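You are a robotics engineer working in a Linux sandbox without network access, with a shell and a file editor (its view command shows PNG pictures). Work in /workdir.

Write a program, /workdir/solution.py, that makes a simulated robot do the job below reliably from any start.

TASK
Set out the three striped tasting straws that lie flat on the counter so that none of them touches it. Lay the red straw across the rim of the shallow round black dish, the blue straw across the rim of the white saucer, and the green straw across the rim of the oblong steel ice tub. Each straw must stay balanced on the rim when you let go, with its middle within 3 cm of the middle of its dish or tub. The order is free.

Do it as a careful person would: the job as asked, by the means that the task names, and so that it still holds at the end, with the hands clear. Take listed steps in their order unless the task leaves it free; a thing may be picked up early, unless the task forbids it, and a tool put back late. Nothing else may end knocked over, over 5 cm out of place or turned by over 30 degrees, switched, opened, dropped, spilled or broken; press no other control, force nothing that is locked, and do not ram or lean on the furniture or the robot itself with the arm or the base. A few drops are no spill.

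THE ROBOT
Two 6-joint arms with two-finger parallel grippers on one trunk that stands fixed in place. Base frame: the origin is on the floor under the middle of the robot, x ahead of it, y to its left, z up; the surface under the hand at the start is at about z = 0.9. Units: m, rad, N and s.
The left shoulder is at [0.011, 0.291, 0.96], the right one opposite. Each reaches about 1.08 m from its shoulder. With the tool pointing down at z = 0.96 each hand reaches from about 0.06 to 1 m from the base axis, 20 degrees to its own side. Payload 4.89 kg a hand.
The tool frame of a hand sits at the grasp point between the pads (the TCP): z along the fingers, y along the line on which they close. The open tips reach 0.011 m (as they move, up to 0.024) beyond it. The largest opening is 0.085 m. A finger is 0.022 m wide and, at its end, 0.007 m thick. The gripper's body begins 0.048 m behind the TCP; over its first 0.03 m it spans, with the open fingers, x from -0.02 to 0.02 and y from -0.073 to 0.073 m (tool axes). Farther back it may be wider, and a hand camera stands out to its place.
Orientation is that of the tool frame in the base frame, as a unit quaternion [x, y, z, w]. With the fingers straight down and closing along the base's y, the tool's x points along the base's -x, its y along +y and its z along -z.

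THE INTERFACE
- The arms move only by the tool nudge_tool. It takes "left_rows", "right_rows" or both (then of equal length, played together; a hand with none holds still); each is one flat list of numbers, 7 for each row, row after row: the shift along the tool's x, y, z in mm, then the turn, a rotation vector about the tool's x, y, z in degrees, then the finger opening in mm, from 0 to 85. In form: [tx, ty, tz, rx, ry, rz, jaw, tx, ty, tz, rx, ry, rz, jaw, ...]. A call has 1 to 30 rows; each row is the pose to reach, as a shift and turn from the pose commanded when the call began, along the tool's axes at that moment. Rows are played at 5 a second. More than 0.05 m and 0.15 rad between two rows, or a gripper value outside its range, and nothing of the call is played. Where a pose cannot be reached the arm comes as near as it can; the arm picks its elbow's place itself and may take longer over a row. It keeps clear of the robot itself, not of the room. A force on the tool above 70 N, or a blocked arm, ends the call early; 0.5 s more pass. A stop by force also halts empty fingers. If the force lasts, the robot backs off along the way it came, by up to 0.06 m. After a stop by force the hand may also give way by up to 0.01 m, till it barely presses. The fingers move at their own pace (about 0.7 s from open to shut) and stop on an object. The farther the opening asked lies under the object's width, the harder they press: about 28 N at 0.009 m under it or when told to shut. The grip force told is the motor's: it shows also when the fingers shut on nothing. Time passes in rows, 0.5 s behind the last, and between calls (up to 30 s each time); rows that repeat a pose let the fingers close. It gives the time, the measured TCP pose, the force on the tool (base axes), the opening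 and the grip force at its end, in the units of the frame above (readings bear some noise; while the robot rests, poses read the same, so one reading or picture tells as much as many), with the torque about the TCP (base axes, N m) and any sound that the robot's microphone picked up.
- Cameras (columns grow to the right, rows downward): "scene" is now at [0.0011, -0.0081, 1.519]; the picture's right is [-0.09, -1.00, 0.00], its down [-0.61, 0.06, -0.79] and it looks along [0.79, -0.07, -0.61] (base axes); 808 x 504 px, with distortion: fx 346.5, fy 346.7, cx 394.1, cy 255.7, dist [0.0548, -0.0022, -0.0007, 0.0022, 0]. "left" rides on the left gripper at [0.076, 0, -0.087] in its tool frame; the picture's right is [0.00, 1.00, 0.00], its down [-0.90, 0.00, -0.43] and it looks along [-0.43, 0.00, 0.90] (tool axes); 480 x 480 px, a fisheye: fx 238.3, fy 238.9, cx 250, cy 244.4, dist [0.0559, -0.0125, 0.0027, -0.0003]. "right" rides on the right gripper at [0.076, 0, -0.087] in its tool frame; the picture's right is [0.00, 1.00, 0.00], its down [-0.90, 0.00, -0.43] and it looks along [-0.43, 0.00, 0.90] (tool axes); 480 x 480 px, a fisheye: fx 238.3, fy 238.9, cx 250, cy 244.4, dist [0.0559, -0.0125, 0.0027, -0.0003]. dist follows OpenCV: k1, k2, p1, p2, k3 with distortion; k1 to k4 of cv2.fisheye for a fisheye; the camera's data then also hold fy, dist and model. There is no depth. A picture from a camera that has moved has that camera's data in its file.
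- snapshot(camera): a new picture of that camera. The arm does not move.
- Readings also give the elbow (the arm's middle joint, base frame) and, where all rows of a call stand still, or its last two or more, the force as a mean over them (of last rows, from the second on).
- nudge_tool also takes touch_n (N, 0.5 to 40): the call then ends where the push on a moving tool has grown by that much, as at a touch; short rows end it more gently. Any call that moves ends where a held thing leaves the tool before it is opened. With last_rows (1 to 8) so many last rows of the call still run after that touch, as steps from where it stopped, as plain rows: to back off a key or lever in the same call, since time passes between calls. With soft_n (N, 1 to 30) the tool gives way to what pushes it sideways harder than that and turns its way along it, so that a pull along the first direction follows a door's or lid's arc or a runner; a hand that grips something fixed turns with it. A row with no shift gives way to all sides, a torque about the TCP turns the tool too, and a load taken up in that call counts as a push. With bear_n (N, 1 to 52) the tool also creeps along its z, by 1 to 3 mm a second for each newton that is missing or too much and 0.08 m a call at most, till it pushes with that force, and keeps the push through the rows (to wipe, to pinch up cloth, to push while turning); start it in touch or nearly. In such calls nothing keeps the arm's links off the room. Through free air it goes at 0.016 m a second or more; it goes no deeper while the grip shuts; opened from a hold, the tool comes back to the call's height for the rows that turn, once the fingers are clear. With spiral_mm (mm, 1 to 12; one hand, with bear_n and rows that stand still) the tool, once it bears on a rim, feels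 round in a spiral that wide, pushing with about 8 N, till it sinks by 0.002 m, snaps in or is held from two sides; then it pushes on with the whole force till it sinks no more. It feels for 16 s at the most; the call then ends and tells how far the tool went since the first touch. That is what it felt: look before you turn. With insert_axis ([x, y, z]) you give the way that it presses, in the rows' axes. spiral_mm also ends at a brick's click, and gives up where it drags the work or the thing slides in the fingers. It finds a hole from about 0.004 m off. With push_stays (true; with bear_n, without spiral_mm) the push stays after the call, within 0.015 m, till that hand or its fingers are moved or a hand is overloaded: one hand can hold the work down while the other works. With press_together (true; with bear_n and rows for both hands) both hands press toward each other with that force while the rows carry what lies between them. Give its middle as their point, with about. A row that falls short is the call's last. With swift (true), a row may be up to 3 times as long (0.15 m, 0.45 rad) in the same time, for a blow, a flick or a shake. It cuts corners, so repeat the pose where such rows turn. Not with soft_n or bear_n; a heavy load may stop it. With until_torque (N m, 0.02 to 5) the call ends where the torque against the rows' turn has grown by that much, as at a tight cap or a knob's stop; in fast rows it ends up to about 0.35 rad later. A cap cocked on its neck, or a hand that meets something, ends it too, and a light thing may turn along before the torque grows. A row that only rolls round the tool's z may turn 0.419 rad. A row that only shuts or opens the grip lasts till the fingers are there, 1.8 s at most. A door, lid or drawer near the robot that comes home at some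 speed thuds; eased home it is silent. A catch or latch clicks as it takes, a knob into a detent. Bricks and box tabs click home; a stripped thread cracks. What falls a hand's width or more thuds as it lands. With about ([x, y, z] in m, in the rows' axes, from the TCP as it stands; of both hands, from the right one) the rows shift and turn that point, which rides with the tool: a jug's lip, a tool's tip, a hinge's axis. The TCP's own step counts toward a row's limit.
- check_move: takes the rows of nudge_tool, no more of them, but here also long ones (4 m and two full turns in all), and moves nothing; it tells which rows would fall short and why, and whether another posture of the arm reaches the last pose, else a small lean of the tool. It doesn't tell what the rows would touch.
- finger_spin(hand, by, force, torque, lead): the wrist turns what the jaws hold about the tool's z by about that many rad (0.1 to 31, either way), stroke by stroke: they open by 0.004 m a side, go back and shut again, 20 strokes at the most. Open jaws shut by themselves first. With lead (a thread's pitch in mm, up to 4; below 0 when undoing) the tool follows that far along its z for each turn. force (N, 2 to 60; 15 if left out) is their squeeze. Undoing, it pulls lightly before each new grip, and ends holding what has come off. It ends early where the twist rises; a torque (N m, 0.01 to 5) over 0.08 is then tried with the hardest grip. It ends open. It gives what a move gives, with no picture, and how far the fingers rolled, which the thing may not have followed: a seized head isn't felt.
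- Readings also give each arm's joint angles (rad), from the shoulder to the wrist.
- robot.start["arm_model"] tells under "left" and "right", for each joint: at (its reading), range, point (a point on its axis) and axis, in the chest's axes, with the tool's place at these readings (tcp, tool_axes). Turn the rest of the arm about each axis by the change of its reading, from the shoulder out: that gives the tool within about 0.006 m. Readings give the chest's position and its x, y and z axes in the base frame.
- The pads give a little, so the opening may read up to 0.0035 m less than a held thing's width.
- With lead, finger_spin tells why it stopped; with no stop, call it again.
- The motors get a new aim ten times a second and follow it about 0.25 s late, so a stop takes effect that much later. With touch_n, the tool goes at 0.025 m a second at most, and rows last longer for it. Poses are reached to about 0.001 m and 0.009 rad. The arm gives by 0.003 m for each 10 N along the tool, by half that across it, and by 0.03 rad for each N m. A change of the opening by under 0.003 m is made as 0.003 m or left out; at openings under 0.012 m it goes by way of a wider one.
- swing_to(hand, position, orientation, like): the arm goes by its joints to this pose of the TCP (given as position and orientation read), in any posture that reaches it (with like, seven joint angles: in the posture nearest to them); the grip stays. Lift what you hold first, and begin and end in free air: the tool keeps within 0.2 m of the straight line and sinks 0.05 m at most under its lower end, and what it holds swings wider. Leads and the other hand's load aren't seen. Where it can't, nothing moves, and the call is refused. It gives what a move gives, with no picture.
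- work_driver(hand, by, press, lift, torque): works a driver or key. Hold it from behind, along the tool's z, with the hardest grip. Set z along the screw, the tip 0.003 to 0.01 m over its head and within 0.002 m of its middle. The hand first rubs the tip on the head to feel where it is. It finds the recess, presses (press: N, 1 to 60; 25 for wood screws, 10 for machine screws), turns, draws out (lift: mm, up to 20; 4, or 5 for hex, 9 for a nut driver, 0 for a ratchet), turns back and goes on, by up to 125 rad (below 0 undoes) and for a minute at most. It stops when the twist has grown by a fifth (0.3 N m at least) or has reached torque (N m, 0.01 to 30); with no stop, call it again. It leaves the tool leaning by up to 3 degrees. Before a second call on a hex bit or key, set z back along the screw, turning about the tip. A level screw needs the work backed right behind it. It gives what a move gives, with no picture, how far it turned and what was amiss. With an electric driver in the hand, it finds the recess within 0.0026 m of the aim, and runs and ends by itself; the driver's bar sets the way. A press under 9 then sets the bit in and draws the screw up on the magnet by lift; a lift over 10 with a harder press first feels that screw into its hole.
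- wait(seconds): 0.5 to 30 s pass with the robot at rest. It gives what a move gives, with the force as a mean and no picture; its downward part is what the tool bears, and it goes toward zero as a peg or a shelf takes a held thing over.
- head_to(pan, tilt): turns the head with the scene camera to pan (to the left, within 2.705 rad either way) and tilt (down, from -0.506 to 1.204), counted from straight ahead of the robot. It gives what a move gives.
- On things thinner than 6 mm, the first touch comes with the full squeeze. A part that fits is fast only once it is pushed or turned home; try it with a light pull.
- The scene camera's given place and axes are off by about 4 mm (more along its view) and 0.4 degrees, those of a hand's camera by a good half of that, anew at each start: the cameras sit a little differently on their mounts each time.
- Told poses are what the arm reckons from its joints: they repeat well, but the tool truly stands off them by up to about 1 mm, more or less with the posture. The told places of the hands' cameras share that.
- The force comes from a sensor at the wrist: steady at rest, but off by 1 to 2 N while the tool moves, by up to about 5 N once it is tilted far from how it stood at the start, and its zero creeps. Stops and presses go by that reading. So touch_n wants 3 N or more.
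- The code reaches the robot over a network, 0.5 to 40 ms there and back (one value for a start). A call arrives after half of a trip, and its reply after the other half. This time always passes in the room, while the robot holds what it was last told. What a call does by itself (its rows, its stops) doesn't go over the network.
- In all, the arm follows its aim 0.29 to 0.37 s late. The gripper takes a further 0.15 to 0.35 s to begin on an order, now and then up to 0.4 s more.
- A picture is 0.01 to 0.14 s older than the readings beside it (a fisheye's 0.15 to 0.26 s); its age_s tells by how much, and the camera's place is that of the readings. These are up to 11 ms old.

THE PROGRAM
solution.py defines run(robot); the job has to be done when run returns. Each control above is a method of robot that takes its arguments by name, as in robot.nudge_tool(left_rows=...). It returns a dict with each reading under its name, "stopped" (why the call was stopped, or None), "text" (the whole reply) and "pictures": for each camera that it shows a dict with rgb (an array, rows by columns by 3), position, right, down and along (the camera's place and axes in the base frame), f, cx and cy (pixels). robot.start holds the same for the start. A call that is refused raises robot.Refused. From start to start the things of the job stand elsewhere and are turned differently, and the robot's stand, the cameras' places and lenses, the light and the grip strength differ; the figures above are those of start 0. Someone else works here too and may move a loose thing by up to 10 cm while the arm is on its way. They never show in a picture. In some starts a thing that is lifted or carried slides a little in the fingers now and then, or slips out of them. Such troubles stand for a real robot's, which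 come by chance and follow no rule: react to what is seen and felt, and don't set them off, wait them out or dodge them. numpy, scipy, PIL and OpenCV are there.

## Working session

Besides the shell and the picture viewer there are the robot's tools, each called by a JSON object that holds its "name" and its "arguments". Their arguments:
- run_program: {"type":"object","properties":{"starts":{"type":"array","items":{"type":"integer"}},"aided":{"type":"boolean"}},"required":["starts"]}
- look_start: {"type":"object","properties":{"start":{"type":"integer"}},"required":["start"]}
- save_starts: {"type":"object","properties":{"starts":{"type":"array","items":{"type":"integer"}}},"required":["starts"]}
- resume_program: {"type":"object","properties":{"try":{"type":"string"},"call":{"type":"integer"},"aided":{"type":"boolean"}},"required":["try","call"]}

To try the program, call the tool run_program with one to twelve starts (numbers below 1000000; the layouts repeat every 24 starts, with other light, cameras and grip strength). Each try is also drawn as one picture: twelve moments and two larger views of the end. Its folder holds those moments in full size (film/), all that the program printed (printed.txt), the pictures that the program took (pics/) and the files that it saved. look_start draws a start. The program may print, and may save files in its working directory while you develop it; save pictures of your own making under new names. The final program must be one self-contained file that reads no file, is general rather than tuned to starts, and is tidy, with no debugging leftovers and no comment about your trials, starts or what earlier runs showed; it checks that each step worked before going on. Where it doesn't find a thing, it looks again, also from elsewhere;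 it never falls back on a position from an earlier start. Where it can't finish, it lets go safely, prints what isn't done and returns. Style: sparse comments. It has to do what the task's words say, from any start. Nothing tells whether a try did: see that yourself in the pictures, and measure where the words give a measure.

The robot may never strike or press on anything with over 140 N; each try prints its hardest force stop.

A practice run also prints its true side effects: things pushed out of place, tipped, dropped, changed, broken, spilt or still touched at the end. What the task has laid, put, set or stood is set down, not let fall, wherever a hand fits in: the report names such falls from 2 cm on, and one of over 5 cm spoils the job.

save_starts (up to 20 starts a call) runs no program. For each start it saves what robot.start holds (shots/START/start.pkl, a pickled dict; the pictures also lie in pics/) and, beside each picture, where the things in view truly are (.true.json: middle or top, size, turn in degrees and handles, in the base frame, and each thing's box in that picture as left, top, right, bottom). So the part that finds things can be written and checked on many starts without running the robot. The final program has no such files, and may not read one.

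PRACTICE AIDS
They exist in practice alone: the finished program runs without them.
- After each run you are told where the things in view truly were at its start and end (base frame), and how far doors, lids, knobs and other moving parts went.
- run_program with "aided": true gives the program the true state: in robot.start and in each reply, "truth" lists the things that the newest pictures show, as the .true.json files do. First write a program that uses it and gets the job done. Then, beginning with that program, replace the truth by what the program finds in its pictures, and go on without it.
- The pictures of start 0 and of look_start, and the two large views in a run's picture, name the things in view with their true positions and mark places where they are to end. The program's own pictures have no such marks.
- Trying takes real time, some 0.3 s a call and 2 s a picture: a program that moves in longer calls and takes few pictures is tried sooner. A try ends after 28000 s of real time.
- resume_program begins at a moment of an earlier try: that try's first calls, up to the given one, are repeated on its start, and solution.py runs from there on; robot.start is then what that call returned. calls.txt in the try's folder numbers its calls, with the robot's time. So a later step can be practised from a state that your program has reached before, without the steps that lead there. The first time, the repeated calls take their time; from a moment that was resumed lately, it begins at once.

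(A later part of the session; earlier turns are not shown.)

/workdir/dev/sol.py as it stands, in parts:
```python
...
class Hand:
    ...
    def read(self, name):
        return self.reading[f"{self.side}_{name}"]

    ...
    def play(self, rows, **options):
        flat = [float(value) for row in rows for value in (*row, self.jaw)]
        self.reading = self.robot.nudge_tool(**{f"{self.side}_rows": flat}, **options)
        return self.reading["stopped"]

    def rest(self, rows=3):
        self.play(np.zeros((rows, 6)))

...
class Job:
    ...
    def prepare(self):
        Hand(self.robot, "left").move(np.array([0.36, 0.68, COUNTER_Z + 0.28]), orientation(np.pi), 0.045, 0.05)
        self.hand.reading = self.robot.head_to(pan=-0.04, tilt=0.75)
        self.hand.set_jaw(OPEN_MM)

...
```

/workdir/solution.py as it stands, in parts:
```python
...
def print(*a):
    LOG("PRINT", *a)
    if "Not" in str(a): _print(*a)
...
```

{"name": "run_program", "arguments": {"starts": [8,10,12,13,15,16,17,18,19,0], "aided": true}}

```text
start 8: the program ran to its end; ended at 287 s after 229 calls; force stops 0; side effects: none; picture: runs/013_start8/film.png
truly, at the start (base frame, m): paper straw middle [0.431, 0.041, 0.903], turned -90.0 degrees; rimming dish middle [0.761, 0.01, 0.913], turned 49.0 degrees; paper straw middle [0.561, -0.038, 0.903], turned -90.0 degrees; saucer middle [0.712, -0.199, 0.91], turned 175.0 degrees; paper straw middle [0.488, -0.2, 0.903], turned -90.0 degrees; ice tub middle [0.464, 0.247, 0.925], turned 115.0 degrees; sugar sachet middle [0.67, 0.215, 0.939]; sweetener sachet middle [0.678, 0.215, 0.94]; ice cube middle [0.501, 0.216, 0.917], turned 115.0 degrees; sugar sachet middle [0.669, 0.262, 0.936]; sugar sachet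 middle [0.678, 0.262, 0.936]; ice cube middle [0.465, 0.199, 0.917], turned 123.0 degrees; ice cube middle [0.482, 0.255, 0.917], turned 126.0 degrees; sugar sachet middle [0.67, 0.309, 0.939]; sweetener sachet middle [0.678, 0.309, 0.94]; ice cube middle [0.446, 0.238, 0.917], turned 119.0 degrees
truly, at the end (base frame, m): paper straw middle [0.763, 0.008, 0.929], turned -90.0 degrees; rimming dish middle [0.761, 0.01, 0.913], turned 49.0 degrees; paper straw middle [0.667, -0.159, 0.923], turned -90.0 degrees; saucer middle [0.667, -0.157, 0.91], turned 171.0 degrees; paper straw middle [0.469, 0.251, 0.953], turned -125.0 degrees; ice tub middle [0.464, 0.247, 0.925], turned 115.0 degrees; sponge middle [0.56, -0.45, 0.916]; coaster middle [0.55, -0.63, 0.909], turned -70.0 degrees; coaster middle [0.55, -0.63, 0.903], turned -90.0 degrees; stemless glass middle [0.593, 0.651, 0.959], turned 67.0 degrees; stemless glass middle [0.588, 0.737, 0.959], turned -168.0 degrees; stemless glass middle [0.59, 0.56, 0.959], turned -58.0 degrees; kitchen scale tare button middle [0.714, -0.565, 0.919], slid to -0.0 (shut 0.0, open 0.002); highball glass middle [0.56, -0.77, 0.983], turned 161.0 degrees; stemless glass middle [0.595, 0.473, 0.959], turned 177.0 degrees; stemless glass middle [0.676, 0.654, 0.959], turned 114.0 degrees
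truly, parts that move: top counter drawer slides from 0 (shut) to 400 (open) mm: 0 at the start, 0 to 0 on the way, 0 at the end; kitchen scale tare button slides from 0 (shut) to 2 (open) mm: -0 at the start, -0 to -0 on the way, -0 at the end
92 c65 STOPPED stopped in row 5 (right hand): the held thing left the tool; the commanded pose is now the measured on
97 c68 MOVED saucer (0.7120 -0.1990 0.9100) 175.0000 (0.6670 -0.1570 0.9100) 171.0000 (0.7111 -0.1947 0.9919)
97 c68 SETBACK the straw slipped out of the fingers
180 c136 STOPPED stopped in row 5 (right hand): the held thing left the tool; the commanded pose is now the measured on
180 c136 SETBACK the straw slipped out of the fingers
213 c160 STOPPED stopped in row 11 (right hand): the held thing left the tool; the commanded pose is now the measured o
213 c160 SETBACK the straw slipped out of the fingers

start 10: the program ran to its end; ended at 173 s after 147 calls; force stops 0; side effects: paper straw was let fall 4 cm into its place; picture: runs/013_start10/film.png
truly, at the start (base frame, m): paper straw middle [0.575, -0.097, 0.903], turned -90.0 degrees; rimming dish middle [0.791, 0.012, 0.913], turned -111.0 degrees; paper straw middle [0.437, -0.017, 0.903], turned -90.0 degrees; saucer middle [0.739, -0.264, 0.91], turned -2.0 degrees; paper straw middle [0.637, -0.115, 0.903], turned -90.0 degrees; ice tub middle [0.526, 0.232, 0.925], turned 104.0 degrees; ice cube middle [0.517, 0.185, 0.917], turned 112.0 degrees; ice cube middle [0.556, 0.194, 0.917], turned 103.0 degrees; ice cube middle [0.507, 0.227, 0.917], turned 107.0 degrees; ice cube middle [0.545, 0.237, 0.917], turned 114.0 degrees; sugar sachet middle [0.67, 0.215, 0.939]; sweetener sachet middle [0.678, 0.215, 0.94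]; ice cube middle [0.496, 0.27, 0.917], turned 91.0 degrees; ice cube middle [0.535, 0.279, 0.917], turned 90.0 degrees; sugar sachet middle [0.669, 0.262, 0.936]; sugar sachet middle [0.677, 0.262, 0.936]
truly, at the end (base frame, m): paper straw middle [0.788, 0.011, 0.929], turned -90.0 degrees; rimming dish middle [0.791, 0.012, 0.913], turned -111.0 degrees; paper straw middle [0.741, -0.265, 0.923], turned -90.0 degrees; saucer middle [0.739, -0.264, 0.91], turned -2.0 degrees; paper straw middle [0.529, 0.23, 0.953], turned -90.0 degrees; ice tub middle [0.526, 0.232, 0.925], turned 104.0 degrees; sponge middle [0.56, -0.45, 0.916]; coaster middle [0.55, -0.63, 0.909], turned -70.0 degrees; coaster middle [0.55, -0.63, 0.903], turned -90.0 degrees; stemless glass middle [0.592, 0.652, 0.959], turned 67.0 degrees; stemless glass middle [0.588, 0.737, 0.959], turned -168.0 degrees; stemless glass middle [0.59, 0.56, 0.959], turned -58.0 degrees; kitchen scale tare button middle [0.714, -0.565, 0.919], slid to -0.0 (shut 0.0, open 0.002); highball glass middle [0.56, -0.77, 0.983], turned 161.0 degrees; stemless glass middle [0.595, 0.474, 0.959], turned 177.0 degrees; stemless glass middle [0.676, 0.654, 0.959], turned 114.0 degrees
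truly, parts that move: kitchen scale tare button slides from 0 (shut) to 2 (open) mm: -0 at the start, -0 to -0 on the way, -0 at the end; top counter drawer slides from 0 (shut) to 400 (open) mm: 0 at the start, 0 to 0 on the way, 0 at the end
45 c28 STOPPED stopped in row 15 (right hand): the held thing left the tool; the commanded pose is now the measured o
45 c28 SETBACK the straw slipped out of the fingers

start 12: the program ran to its end; ended at 219 s after 189 calls; force stops 0; side effects: none; picture: runs/013_start12/film.png
truly, at the start (base frame, m): paper straw middle [0.547, -0.08, 0.903], turned -90.0 degrees; rimming dish middle [0.921, -0.182, 0.913], turned -99.0 degrees; paper straw middle [0.51, -0.126, 0.903], turned -90.0 degrees; saucer middle [0.716, -0.301, 0.91], turned 159.0 degrees; paper straw middle [0.721, -0.024, 0.903], turned -90.0 degrees; ice tub middle [0.555, 0.104, 0.925], turned -146.0 degrees; ice cube middle [0.544, 0.121, 0.917], turned -136.0 degrees; ice cube middle [0.566, 0.087, 0.917], turned -143.0 degrees; ice cube middle [0.507, 0.096, 0.917], turned -160.0 degrees; ice cube middle [0.58, 0.145, 0.917], turned -146.0 degrees; ice cube middle [0.53, 0.063, 0.917], turned -158.0 degrees; ice cube middle [0.603, 0.112, 0.917], turned -138.0 degrees; sugar sachet middle [0.72, 0.165, 0.939]; sweetener sachet middle [0.728, 0.165, 0.94]; sugar sachet middle [0.719, 0.212, 0.936]; sugar sachet middle [0.727, 0.212, 0.936]
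truly, at the end (base frame, m): paper straw middle [0.924, -0.18, 0.929], turned -90.0 degrees; rimming dish middle [0.921, -0.182, 0.913], turned -99.0 degrees; paper straw middle [0.717, -0.303, 0.923], turned -90.0 degrees; saucer middle [0.716, -0.301, 0.91], turned 158.0 degrees; paper straw middle [0.555, 0.105, 0.953], turned -90.0 degrees; ice tub middle [0.555, 0.104, 0.925], turned -146.0 degrees; sponge middle [0.61, -0.5, 0.916]; stemless glass middle [0.566, 0.77, 0.959], turned -43.0 degrees; stemless glass middle [0.638, 0.687, 0.959], turned -168.0 degrees; coaster middle [0.6, -0.68, 0.909], turned -70.0 degrees; coaster middle [0.6, -0.68, 0.903], turned -90.0 degrees; stemless glass middle [0.642, 0.602, 0.959], turned 67.0 degrees; stemless glass middle [0.65, 0.782, 0.959], turned 4.0 degrees; stemless glass middle [0.64, 0.51, 0.959], turned -58.0 degrees; wine glass middle [0.666, 0.866, 1.015], turned 145.0 degrees; stemless glass middle [0.722, 0.693, 0.959], turned -121.0 degrees
truly, parts that move: top counter drawer slides from 0 (shut) to 400 (open) mm: 0 at the start, 0 to 0 on the way, 0 at the end; kitchen scale tare button slides from 0 (shut) to 2 (open) mm: -0 at the start, -0 to -0 on the way, -0 at the end
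46 c29 STOPPED stopped in row 12 (right hand): the held thing left the tool; the commanded pose is now the measured o
46 c29 SETBACK the straw slipped out of the fingers

start 13: the program ran to its end; ended at 193 s after 157 calls; force stops 0; side effects: glass of straws straw9 broken; picture: runs/013_start13/film.png
truly, at the start (base frame, m): paper straw middle [0.504, -0.057, 0.903], turned -90.0 degrees; rimming dish middle [0.777, -0.008, 0.913], turned -22.0 degrees; paper straw middle [0.626, -0.036, 0.903], turned -90.0 degrees; saucer middle [0.682, -0.288, 0.91], turned -179.0 degrees; paper straw middle [0.525, -0.246, 0.903], turned -90.0 degrees; ice tub middle [0.576, 0.179, 0.925], turned 7.0 degrees; sponge middle [0.61, -0.5, 0.916]; ice cube middle [0.535, 0.154, 0.917], turned 7.0 degrees; ice cube middle [0.53, 0.194, 0.917], turned 15.0 degrees; ice cube middle [0.578, 0.159, 0.917], turned 17.0 degrees; ice cube middle [0.574, 0.199, 0.917], turned 10.0 degrees; ice cube middle [0.622, 0.164, 0.917], turned -7.0 degrees; ice cube middle [0.617, 0.204, 0.917], turned -6.0 degrees; kitchen scale tare button middle [0.764, -0.615, 0.919], slid to -0.0 (shut 0.0, open 0.002); sugar sachet middle [0.72, 0.165, 0.939]; sweetener sachet middle [0.728, 0.165, 0.94]
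truly, at the end (base frame, m): paper straw middle [0.781, -0.009, 0.929], turned -90.0 degrees; rimming dish middle [0.777, -0.008, 0.913], turned -22.0 degrees; paper straw middle [0.68, -0.29, 0.923], turned -90.0 degrees; saucer middle [0.682, -0.288, 0.91], turned -179.0 degrees; paper straw middle [0.578, 0.177, 0.953], turned -90.0 degrees; ice tub middle [0.576, 0.179, 0.925], turned 7.0 degrees; sponge middle [0.61, -0.5, 0.916]; stemless glass middle [0.566, 0.77, 0.959], turned -43.0 degrees; stemless glass middle [0.638, 0.687, 0.959], turned -168.0 degrees; coaster middle [0.6, -0.68, 0.909], turned -70.0 degrees; coaster middle [0.6, -0.68, 0.903], turned -90.0 degrees; stemless glass middle [0.643, 0.601, 0.959], turned 67.0 degrees; stemless glass middle [0.65, 0.782, 0.959], turned 4.0 degrees; stemless glass middle [0.64, 0.51, 0.959], turned -58.0 degrees; wine glass middle [0.666, 0.866, 1.015], turned 145.0 degrees; stemless glass middle [0.722, 0.693, 0.959], turned -121.0 degrees
truly, parts that move: kitchen scale tare button slides from 0 (shut) to 2 (open) mm: -0 at the start, -0 to -0 on the way, -0 at the end; top counter drawer slides from 0 (shut) to 400 (open) mm: 0 at the start, 0 to 0 on the way, 0 at the end

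start 15: the program ran to its end; ended at 181 s after 173 calls; force stops 0; side effects: none; picture: runs/013_start15/film.png
truly, at the start (base frame, m): paper straw middle [0.633, 0.009, 0.903], turned -90.0 degrees; rimming dish middle [0.831, 0.038, 0.913], turned -176.0 degrees; paper straw middle [0.687, -0.139, 0.903], turned -90.0 degrees; saucer middle [0.862, -0.182, 0.91], turned 28.0 degrees; paper straw middle [0.663, -0.219, 0.903], turned -90.0 degrees; ice tub middle [0.588, 0.198, 0.925], turned -4.0 degrees; ice cube middle [0.543, 0.181, 0.917], turned -4.0 degrees; ice cube middle [0.546, 0.221, 0.917], turned 4.0 degrees; ice cube middle [0.587, 0.178, 0.917], turned 6.0 degrees; ice cube middle [0.589, 0.218, 0.917], turned -1.0 degrees; ice cube middle [0.63, 0.175, 0.917], turned -18.0 degrees; ice cube middle [0.633, 0.215, 0.917], turned -16.0 degrees; sugar sachet middle [0.77, 0.215, 0.939]; sweetener sachet middle [0.778, 0.215, 0.94]; sugar sachet middle [0.769, 0.262, 0.936]; receipt middle [0.712, 0.323, 0.901], its own corners [[0.696, 0.354, 0.9], [0.688, 0.297, 0.9], [0.728, 0.292, 0.9], [0.736, 0.348, 0.9]], 100% lying open
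truly, at the end (base frame, m): paper straw middle [0.832, 0.035, 0.929], turned -90.0 degrees; rimming dish middle [0.831, 0.038, 0.913], turned -176.0 degrees; paper straw middle [0.86, -0.184, 0.923], turned -90.0 degrees; saucer middle [0.862, -0.182, 0.91], turned 28.0 degrees; paper straw middle [0.59, 0.195, 0.953], turned -90.0 degrees; ice tub middle [0.588, 0.198, 0.925], turned -4.0 degrees; sponge middle [0.66, -0.45, 0.916]; coaster middle [0.65, -0.63, 0.909], turned -70.0 degrees; stemless glass middle [0.616, 0.82, 0.959], turned -43.0 degrees; coaster middle [0.65, -0.63, 0.903], turned -90.0 degrees; stemless glass middle [0.688, 0.737, 0.959], turned -168.0 degrees; stemless glass middle [0.693, 0.651, 0.959], turned 67.0 degrees; stemless glass middle [0.69, 0.56, 0.959], turned -58.0 degrees; highball glass middle [0.66, -0.77, 0.983], turned 161.0 degrees; stemless glass middle [0.7, 0.831, 0.959], turned 4.0 degrees
truly, parts that move: top counter drawer slides from 0 (shut) to 400 (open) mm: 0 at the start, 0 to 0 on the way, 0 at the end; kitchen scale tare button slides from 0 (shut) to 2 (open) mm: -0 at the start, -0 to -0 on the way, -0 at the end

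start 16: the program ran to its end; ended at 193 s after 195 calls; force stops 0; side effects: none; picture: runs/013_start16/film.png
truly, at the start (base frame, m): paper straw middle [0.554, -0.063, 0.903], turned -90.0 degrees; rimming dish middle [0.818, 0.079, 0.913], turned -15.0 degrees; paper straw middle [0.483, -0.114, 0.903], turned -90.0 degrees; saucer middle [0.901, -0.152, 0.91], turned -8.0 degrees; paper straw middle [0.66, 0.068, 0.903], turned -90.0 degrees; ice tub middle [0.496, 0.274, 0.925], turned 94.0 degrees; ice cube middle [0.519, 0.231, 0.917], turned 94.0 degrees; ice cube middle [0.479, 0.229, 0.917], turned 102.0 degrees; ice cube middle [0.516, 0.275, 0.917], turned 105.0 degrees; ice cube middle [0.476, 0.272, 0.917], turned 97.0 degrees; ice cube middle [0.513, 0.319, 0.917], turned 80.0 degrees; ice cube middle [0.473, 0.316, 0.917], turned 82.0 degrees; sugar sachet middle [0.72, 0.265, 0.939]; sweetener sachet middle [0.728, 0.265, 0.94]; sugar sachet middle [0.719, 0.312, 0.936]; sugar sachet middle [0.728, 0.312, 0.936]
truly, at the end (base frame, m): paper straw middle [0.821, 0.077, 0.929], turned -90.0 degrees; rimming dish middle [0.818, 0.079, 0.913], turned -15.0 degrees; paper straw middle [0.901, -0.154, 0.923], turned -90.0 degrees; saucer middle [0.901, -0.152, 0.91], turned -8.0 degrees; paper straw middle [0.499, 0.273, 0.953], turned -90.0 degrees; ice tub middle [0.496, 0.274, 0.925], turned 94.0 degrees; sponge middle [0.61, -0.4, 0.916]; coaster middle [0.6, -0.58, 0.909], turned -70.0 degrees; coaster middle [0.6, -0.58, 0.903], turned -90.0 degrees; stemless glass middle [0.566, 0.87, 0.959], turned -43.0 degrees; stemless glass middle [0.643, 0.701, 0.959], turned 67.0 degrees; stemless glass middle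 [0.64, 0.61, 0.959], turned -58.0 degrees; highball glass middle [0.61, -0.72, 0.983], turned 161.0 degrees; stemless glass middle [0.638, 0.787, 0.959], turned -168.0 degrees; stemless glass middle [0.645, 0.523, 0.959], turned 177.0 degrees; kitchen scale tare button middle [0.764, -0.515, 0.919], slid to -0.0 (shut 0.0, open 0.002)
truly, parts that move: kitchen scale tare button slides from 0 (shut) to 2 (open) mm: -0 at the start, -0 to -0 on the way, -0 at the end; top counter drawer slides from 0 (shut) to 400 (open) mm: 0 at the start, 0 to 0 on the way, 0 at the end

start 17: the program ran to its end; ended at 181 s after 169 calls; force stops 0; side effects: none; picture: runs/013_start17/film.png
truly, at the start (base frame, m): paper straw middle [0.52, -0.06, 0.903], turned -90.0 degrees; rimming dish middle [0.833, 0.05, 0.913], turned -97.0 degrees; paper straw middle [0.484, -0.035, 0.903], turned -90.0 degrees; saucer middle [0.85, -0.243, 0.91], turned 163.0 degrees; paper straw middle [0.588, -0.023, 0.903], turned -90.0 degrees; ice tub middle [0.542, 0.235, 0.925], turned 156.0 degrees; ice cube middle [0.494, 0.235, 0.917], turned 144.0 degrees; ice cube middle [0.534, 0.217, 0.917], turned 159.0 degrees; sponge middle [0.61, -0.45, 0.916]; ice cube middle [0.51, 0.271, 0.917], turned 142.0 degrees; ice cube middle [0.574, 0.199, 0.917], turned 164.0 degrees; ice cube middle [0.55, 0.253, 0.917], turned 166.0 degrees; ice cube middle [0.59, 0.235, 0.917], turned 156.0 degrees; sugar sachet middle [0.72, 0.215, 0.939]; sweetener sachet middle [0.728, 0.215, 0.94]; sugar sachet middle [0.719, 0.262, 0.936]
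truly, at the end (base frame, m): paper straw middle [0.834, 0.047, 0.929], turned -90.0 degrees; rimming dish middle [0.833, 0.05, 0.913], turned -97.0 degrees; paper straw middle [0.849, -0.244, 0.923], turned -90.0 degrees; saucer middle [0.85, -0.243, 0.91], turned 163.0 degrees; paper straw middle [0.542, 0.233, 0.953], turned -90.0 degrees; ice tub middle [0.542, 0.235, 0.925], turned 156.0 degrees; sponge middle [0.61, -0.45, 0.916]; coaster middle [0.6, -0.63, 0.909], turned -70.0 degrees; stemless glass middle [0.566, 0.82, 0.959], turned -43.0 degrees; coaster middle [0.6, -0.63, 0.903], turned -90.0 degrees; stemless glass middle [0.638, 0.737, 0.959], turned -168.0 degrees; stemless glass middle [0.643, 0.651, 0.959], turned 67.0 degrees; stemless glass middle [0.64, 0.56, 0.959], turned -58.0 degrees; stemless glass middle [0.65, 0.832, 0.959], turned 4.0 degrees; highball glass middle [0.61, -0.77, 0.983], turned 161.0 degrees; kitchen scale tare button middle [0.764, -0.565, 0.919], slid to -0.0 (shut 0.0, open 0.002)
truly, parts that move: top counter drawer slides from 0 (shut) to 400 (open) mm: 0 at the start, 0 to 0 on the way, 0 at the end; kitchen scale tare button slides from 0 (shut) to 2 (open) mm: -0 at the start, -0 to -0 on the way, -0 at the end

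start 18: the program ran to its end; ended at 200 s after 155 calls; force stops 0; side effects: glass of straws straw9 broken; picture: runs/013_start18/film.png
truly, at the start (base frame, m): paper straw middle [0.462, -0.006, 0.903], turned -90.0 degrees; rimming dish middle [0.705, 0.006, 0.913], turned -83.0 degrees; paper straw middle [0.529, 0.023, 0.903], turned -90.0 degrees; saucer middle [0.601, -0.236, 0.91], turned 16.0 degrees; paper straw middle [0.437, -0.161, 0.903], turned -90.0 degrees; ice tub middle [0.469, 0.247, 0.925], turned -90.0 degrees; ice cube middle [0.489, 0.203, 0.917], turned -103.0 degrees; ice cube middle [0.489, 0.247, 0.917], turned -87.0 degrees; ice cube middle [0.449, 0.203, 0.917], turned -104.0 degrees; sugar sachet middle [0.67, 0.215, 0.939]; ice cube middle [0.449, 0.247, 0.917], turned -80.0 degrees; sweetener sachet middle [0.678, 0.215, 0.94]; ice cube middle [0.489, 0.291, 0.917], turned -82.0 degrees; sugar sachet middle [0.669, 0.262, 0.936]; ice cube middle [0.449, 0.291, 0.917], turned -90.0 degrees; sugar sachet middle [0.678, 0.262, 0.936]
truly, at the end (base frame, m): paper straw middle [0.708, 0.005, 0.929], turned -90.0 degrees; rimming dish middle [0.705, 0.006, 0.913], turned -83.0 degrees; paper straw middle [0.602, -0.238, 0.923], turned -90.0 degrees; saucer middle [0.601, -0.236, 0.91], turned 16.0 degrees; paper straw middle [0.469, 0.244, 0.953], turned -90.0 degrees; ice tub middle [0.469, 0.247, 0.925], turned -90.0 degrees; sponge middle [0.56, -0.45, 0.916]; stemless glass middle [0.516, 0.82, 0.959], turned -43.0 degrees; coaster middle [0.55, -0.63, 0.909], turned -70.0 degrees; coaster middle [0.55, -0.63, 0.903], turned -90.0 degrees; stemless glass middle [0.593, 0.651, 0.959], turned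 67.0 degrees; stemless glass middle [0.588, 0.737, 0.959], turned -168.0 degrees; stemless glass middle [0.59, 0.56, 0.959], turned -58.0 degrees; stemless glass middle [0.6, 0.832, 0.959], turned 4.0 degrees; kitchen scale tare button middle [0.714, -0.565, 0.919], slid to -0.0 (shut 0.0, open 0.002); highball glass middle [0.56, -0.77, 0.983], turned 161.0 degrees
truly, parts that move: kitchen scale tare button slides from 0 (shut) to 2 (open) mm: -0 at the start, -0 to -0 on the way, -0 at the end; top counter drawer slides from 0 (shut) to 400 (open) mm: 0 at the start, 0 to 0 on the way, 0 at the end

start 19: the program ran to its end; ended at 199 s after 181 calls; force stops 0; side effects: glass of straws straw3 broken; paper straw was let fall 5 cm into its place; picture: runs/013_start19/film.png
truly, at the start (base frame, m): paper straw middle [0.517, -0.167, 0.903], turned -90.0 degrees; rimming dish middle [0.809, 0.003, 0.913], turned 145.0 degrees; paper straw middle [0.487, -0.088, 0.903], turned -90.0 degrees; saucer middle [0.679, -0.25, 0.91], turned 48.0 degrees; paper straw middle [0.555, 0.059, 0.903], turned -90.0 degrees; ice tub middle [0.491, 0.258, 0.925], turned 131.0 degrees; ice cube middle [0.505, 0.212, 0.917], turned 139.0 degrees; ice cube middle [0.535, 0.238, 0.917], turned 131.0 degrees; ice cube middle [0.476, 0.245, 0.917], turned 134.0 degrees; ice cube middle [0.506, 0.271, 0.917], turned 142.0 degrees; sugar sachet middle [0.67, 0.215, 0.939]; sweetener sachet middle [0.678, 0.215, 0.94]; ice cube middle [0.447, 0.278, 0.917], turned 119.0 degrees; ice cube middle [0.477, 0.304, 0.917], turned 117.0 degrees; sugar sachet middle [0.669, 0.262, 0.936]; sugar sachet middle [0.678, 0.262, 0.936]
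truly, at the end (base frame, m): paper straw middle [0.812, 0.002, 0.929], turned -90.0 degrees; rimming dish middle [0.809, 0.003, 0.913], turned 145.0 degrees; paper straw middle [0.667, -0.247, 0.923], turned -90.0 degrees; saucer middle [0.679, -0.25, 0.91], turned 48.0 degrees; paper straw middle [0.493, 0.254, 0.953], turned -105.0 degrees; ice tub middle [0.491, 0.258, 0.925], turned 131.0 degrees; sponge middle [0.56, -0.45, 0.916]; stemless glass middle [0.516, 0.82, 0.959], turned -43.0 degrees; coaster middle [0.55, -0.63, 0.909], turned -70.0 degrees; coaster middle [0.55, -0.63, 0.903], turned -90.0 degrees; stemless glass middle [0.593, 0.651, 0.959], turned 67.0 degrees; stemless glass middle [0.588, 0.737, 0.959], turned -168.0 degrees; stemless glass middle [0.59, 0.56, 0.959], turned -58.0 degrees; stemless glass middle [0.6, 0.832, 0.959], turned 4.0 degrees; kitchen scale tare button middle [0.714, -0.565, 0.919], slid to -0.0 (shut 0.0, open 0.002); highball glass middle [0.56, -0.77, 0.983], turned 161.0 degrees
truly, parts that move: top counter drawer slides from 0 (shut) to 400 (open) mm: 0 at the start, 0 to 0 on the way, 0 at the end; kitchen scale tare button slides from 0 (shut) to 2 (open) mm: -0 at the start, -0 to -0 on the way, -0 at the end
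91 c71 STOPPED stopped in row 15 (right hand): the held thing left the tool; the commanded pose is now the measured o
91 c71 SETBACK the straw slipped out of the fingers
122 c98 STOPPED stopped in row 6 (right hand): the held thing left the tool; the commanded pose is now the measured on
127 c101 SETBACK the straw slipped out of the fingers

start 0: the program ran to its end; ended at 179 s after 141 calls; force stops 0; side effects: none; picture: runs/013_start0/film.png
truly, at the start (base frame, m): paper straw middle [0.627, -0.022, 0.903], turned -90.0 degrees; rimming dish middle [0.745, -0.02, 0.913], turned 20.0 degrees; paper straw middle [0.551, -0.218, 0.903], turned -90.0 degrees; saucer middle [0.855, -0.236, 0.91], turned 115.0 degrees; paper straw middle [0.587, -0.023, 0.903], turned -90.0 degrees; ice tub middle [0.522, 0.197, 0.925], turned 51.0 degrees; ice cube middle [0.479, 0.175, 0.917], turned 59.0 degrees; ice cube middle [0.51, 0.15, 0.917], turned 51.0 degrees; ice cube middle [0.506, 0.209, 0.917], turned 54.0 degrees; ice cube middle [0.538, 0.184, 0.917], turned 62.0 degrees; ice cube middle [0.534, 0.244, 0.917], turned 39.0 degrees; ice cube middle [0.565, 0.219, 0.917], turned 37.0 degrees; sugar sachet middle [0.72, 0.165, 0.939]; sweetener sachet middle [0.728, 0.165, 0.94]; sponge middle [0.61, -0.5, 0.916]; sugar sachet middle [0.719, 0.212, 0.936]
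truly, at the end (base frame, m): paper straw middle [0.748, -0.022, 0.929], turned -90.0 degrees; rimming dish middle [0.745, -0.02, 0.913], turned 20.0 degrees; paper straw middle [0.855, -0.237, 0.923], turned -90.0 degrees; saucer middle [0.855, -0.236, 0.91], turned 115.0 degrees; paper straw middle [0.523, 0.196, 0.953], turned -70.0 degrees; ice tub middle [0.522, 0.197, 0.925], turned 51.0 degrees; sponge middle [0.61, -0.5, 0.916]; stemless glass middle [0.566, 0.77, 0.959], turned -43.0 degrees; stemless glass middle [0.638, 0.687, 0.959], turned -168.0 degrees; coaster middle [0.6, -0.68, 0.909], turned -70.0 degrees; coaster middle [0.6, -0.68, 0.903], turned -90.0 degrees; stemless glass middle [0.643, 0.601, 0.959], turned 67.0 degrees; stemless glass middle [0.65, 0.782, 0.959], turned 4.0 degrees; stemless glass middle [0.64, 0.51, 0.959], turned -58.0 degrees; wine glass middle [0.666, 0.866, 1.015], turned 145.0 degrees; stemless glass middle [0.722, 0.693, 0.959], turned -121.0 degrees
truly, parts that move: top counter drawer slides from 0 (shut) to 400 (open) mm: 0 at the start, 0 to 0 on the way, 0 at the end; kitchen scale tare button slides from 0 (shut) to 2 (open) mm: -0 at the start, -0 to -0 on the way, -0 at the end
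```

```bash
cd /workdir; cat > dev/g.sh <<'E'
for d in /workdir/runs/$1_*; do echo ${d##*start} $(grep gripped $d/log.txt | grep -v 'gripped 14' | awk '{printf "%.1f/%.0f%s",$7*1000,$8,($5>5?">":" ")}') rim $(grep ' rim ' $d/log.txt | awk '{printf "%.1f/%.1f ",$5*1000,$6}'); done
E
bash dev/g.sh 013
```

```text
0 6.0/2>5.1/4 6.0/0>5.1/4 6.0/0>5.1/4 rim 0.5/2.3 0.4/2.0 0.2/2.4
10 6.4/0>5.3/5 5.9/3>5.3/7 5.9/0>5.3/7 rim -0.0/1.7 0.5/1.8
12 6.3/0>5.3/4 5.7/2>5.3/5 6.1/0>5.3/5 6.1/0>5.3/5 rim -0.4/1.5 -0.6/1.4 -0.2/2.7
13 6.4/0>3.1/26 5.9/0>5.3/4 5.9/0>5.3/5 rim 0.6/2.5 0.2/2.1 -0.8/3.1
15 5.9/2>5.2/7 5.9/0>5.2/6 5.9/0>5.2/6 rim -0.5/1.6 0.7/2.4 -0.4/3.1
16 6.0/0>5.2/3 6.0/0>5.2/4 6.0/0>5.2/4 rim -0.5/2.3 -0.0/2.8 -0.7/2.4
17 6.4/0>5.3/4 5.9/0>5.3/6 5.9/0>5.3/6 rim -0.2/2.4 0.9/1.9 -0.2/3.1
18 6.8/0>2.4/28 6.0/0>5.2/6 6.0/0>5.2/5 rim 1.3/1.4 -0.6/2.9 0.8/2.4
19 5.9/2>5.1/5 5.9/0>5.1/5 5.9/0>5.1/4 6.2/0>2.7/27 rim 1.3/2.8 0.5/2.3
8 5.9/3>5.3/6 5.9/0>5.3/6 5.9/0>5.3/5 5.9/0>5.3/6 5.9/0>5.3/6 5.9/0>5.3/5 rim -0.0/4.0 -0.1/1.4 -1.1/3.1
```

```bash
cd /workdir; grep -A16 'c101 .*SETBACK' runs/013_start19/log.txt | cut -c1-150; grep -B4 -A4 -m1 gripped runs/013_start13/log.txt | cut -c1-150;  cat > dev/exp1.py <<'E'

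def run(robot):
    job=Job(robot); job.prepare(); h=job.hand
    def rd(): return '%.0f'%(h.read('grip_width')*10000)+('/%.0f'%h.read('grasp_force') if h.read('grasp_force')>.5 else '')
    def go(j,n=1):
        h.jaw=j; h.rest(n); return rd()
    def fast(j,s):
        t=h.reading['time']; h.jaw=j; h.play([[2*s,0,0,0,0,0]]); o=[rd()]; ts=[h.reading['time']-t]
        for _ in range(2):
            h.reading=robot.head_to(pan=-0.04,tilt=0.75); o.append(rd()); ts.append(h.reading['time']-t)
        return '>'.join(o),ts
    print('first',rd())
    for a,b,n in ((14,4.5,14),(24,14.5,8),(40,30.5,8),(20,4.5,10),(40,4.5,10),(12,4.5,10),(14,9,8)):
        if a!=14 or b!=4.5: go(a)
        print(a,b,*[go(b)+'('+go(a)+')' for _ in range(n)])
    o=[]
    for i in range(14):
        r,ts=fast(4.5,(-1)**i); o.append(r); go(14)
    print(*o,np.round(ts,2))
E
cat dev/sol.py dev/exp1.py > solution.py
```

```text
127 c101 p16 SETBACK the straw slipped out of the fingers
133 c108 p17 vessel tub V[0.494 0.258 y132 s0.82 e(3 0)]
136 c113 p18 locate green S[0.553 0.061 0.9026 y89.6 p-0.1 s0.73 e(2 2 -0)]
138 c116 p19 locate green S[0.552 0.062 0.9023 y89.6 p-0.1 s1.00 e(1 3 -1)]
142 c120 p20 hover green S[0.552 0.054 0.9041 y89.5 p0.0 s1.00 e(1 -5 1)] True [ 0.     -0.0008 -0.    ]
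142 c120 p20 grip [0. 0. 0.]
147 c122 p20 touch True [0.5515 0.0546 0.9007] 0.7000 [0.5516 0.0539 0.9041]
150 c124 p20 gripped 5.7000 0.3000 0.0062 0.1000
152 c125 p20 gripped 14.0000 0.2000 0.0137 0.0000
154 c126 p20 gripped 4.5000 0.4000 0.0027 27.2000
160 c131 p21 INHAND [-5.1 -0.4 22.8] (0.9650 0.9740) -105.0000 158
160 c131 p21 held S[0.497 0.268 0.9699 y-105.3 p0.1 s1.00 e(1 4 1)] [-8.7519 -0.2687 -2.656 ] [ 1.      0.0024 -0.0015] 0.0027 27.2000
160 c131 p21 over tub V[0.494 0.256 y132 s0.60 e(3 -2)] [-105.    0.]
164 c134 p22 INHAND [-4.3 -0.3 22.8] (0.9520 0.9610) -105.0000 157
164 c134 p22 held S[0.494 0.258 0.9573 y-105.3 p0.3 s1.00 e(1 4 1)] [-8.7086  0.2092 -3.0105] [ 1.      0.0025 -0.0048] 0.0027 26.8000
171 c139 p22 rim 0.0005 2.3000
178 c147 p23 vessel tub V[0.492 0.260 y132 s0.74 e(1 2)]
22 c12 p3 locate red S[0.504 -0.059 0.9033 y89.8 p0.1 s1.00 e(-0 -2 0)]
26 c16 p4 hover red S[0.504 -0.058 0.9047 y89.8 p0.1 s1.00 e(-0 -1 2)] True [ 0.     -0.0014  0.    ]
26 c16 p4 grip [0. 0. 0.]
34 c20 p4 touch True [ 0.5035 -0.0588  0.9001] 0.6000 [ 0.5039 -0.0583  0.9047]
37 c22 p4 gripped 5.7000 0.2000 0.0064 0.0000
39 c23 p4 gripped 14.0000 0.3000 0.0143 0.1000
41 c24 p4 gripped 4.5000 0.4000 0.0031 25.5000
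49 c29 p5 INHAND [-1.5 -0.1 21.5] (0.9670 0.9750) -90.0000 22
49 c29 p5 held S[0.779 -0.011 0.9712 y-90.4 p-0.1 s1.00 e(-1 -1 0)] [-0.5892  0.5508 -3.2081] [1.     0.0036 0.004 ] 0.0031 25.0000
```

{"name": "run_program", "arguments": {"starts": [13], "aided": true}}

```text
start 13: the program ran to its end; ended at 261 s after 201 calls; force stops 0; side effects: none; picture: runs/014_start13/film.png
truly, at the start (base frame, m): paper straw middle [0.504, -0.057, 0.903], turned -90.0 degrees; rimming dish middle [0.777, -0.008, 0.913], turned -22.0 degrees; paper straw middle [0.626, -0.036, 0.903], turned -90.0 degrees; saucer middle [0.682, -0.288, 0.91], turned -179.0 degrees; paper straw middle [0.525, -0.246, 0.903], turned -90.0 degrees; ice tub middle [0.576, 0.179, 0.925], turned 7.0 degrees; sponge middle [0.61, -0.5, 0.916]; ice cube middle [0.535, 0.154, 0.917], turned 7.0 degrees; ice cube middle [0.53, 0.194, 0.917], turned 15.0 degrees; ice cube middle [0.578, 0.159, 0.917], turned 17.0 degrees; ice cube middle [0.574, 0.199, 0.917], turned 10.0 degrees; ice cube middle [0.622, 0.164, 0.917], turned -7.0 degrees; ice cube middle [0.617, 0.204, 0.917], turned -6.0 degrees; kitchen scale tare button middle [0.764, -0.615, 0.919], slid to -0.0 (shut 0.0, open 0.002); sugar sachet middle [0.72, 0.165, 0.939]; sweetener sachet middle [0.728, 0.165, 0.94]
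truly, at the end (base frame, m): paper straw middle [0.504, -0.057, 0.903], turned -90.0 degrees; rimming dish middle [0.777, -0.008, 0.913], turned -22.0 degrees; paper straw middle [0.626, -0.036, 0.903], turned -90.0 degrees; saucer middle [0.682, -0.288, 0.91], turned -179.0 degrees; paper straw middle [0.525, -0.246, 0.903], turned -90.0 degrees; ice tub middle [0.576, 0.179, 0.925], turned 7.0 degrees; sponge middle [0.61, -0.5, 0.916]; stemless glass middle [0.566, 0.77, 0.959], turned -43.0 degrees; kitchen scale tare button middle [0.764, -0.615, 0.919], slid to -0.0 (shut 0.0, open 0.002); coaster middle [0.6, -0.68, 0.909], turned -70.0 degrees; stemless glass middle [0.638, 0.687, 0.959], turned -168.0 degrees; coaster middle [0.6, -0.68, 0.903], turned -90.0 degrees; kitchen scale middle [0.85, -0.56, 0.909], turned -90.0 degrees; stemless glass middle [0.643, 0.601, 0.959], turned 67.0 degrees; stemless glass middle [0.65, 0.782, 0.959], turned 4.0 degrees; stemless glass middle [0.64, 0.51, 0.959], turned -58.0 degrees
truly, parts that move: kitchen scale tare button slides from 0 (shut) to 2 (open) mm: -0 at the start, -0 to -0 on the way, -0 at the end
first 140
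14 4.5 45(143) 48(140) 39(140) 39(140) 36(137) 36(137) 53(143) 48(137) 53(143) 48(137) 36(143) 53(140) 45(143) 45(137)
24 14.5 143(235) 143(235) 143(235) 143(235) 143(235) 143(235) 143(235) 143(235)
40 30.5 305(403) 305(403) 305(403) 305(403) 305(403) 305(403) 305(403) 305(403)
20 4.5 53(204) 45(196) 53(199) 45(204) 48(196) 36(196) 56(204) 48(199) 39(199) 39(199)
40 4.5 36(395) 36(403) 48(400) 39(400) 39(400) 45(403) 48(395) 36(403) 53(400) 39(400)
12 4.5 45(123) 48(115) 36(115) 53(123) 48(115) 53(123) 48(115) 36(115) 53(120) 45(123)
14 9 87(140) 81(140) 81(140) 84(143) 87(140) 95(137) 95(137) 92(143)
48>48>48 36>36>36 56>56>56 48>48>48 39>39>39 39>39>39 39>39>39 39>39>39 36>36>36 36>36>36 53>53>53 48>48>48 36>36>36 36>36>36 [1.6 2.6 3.6]
```

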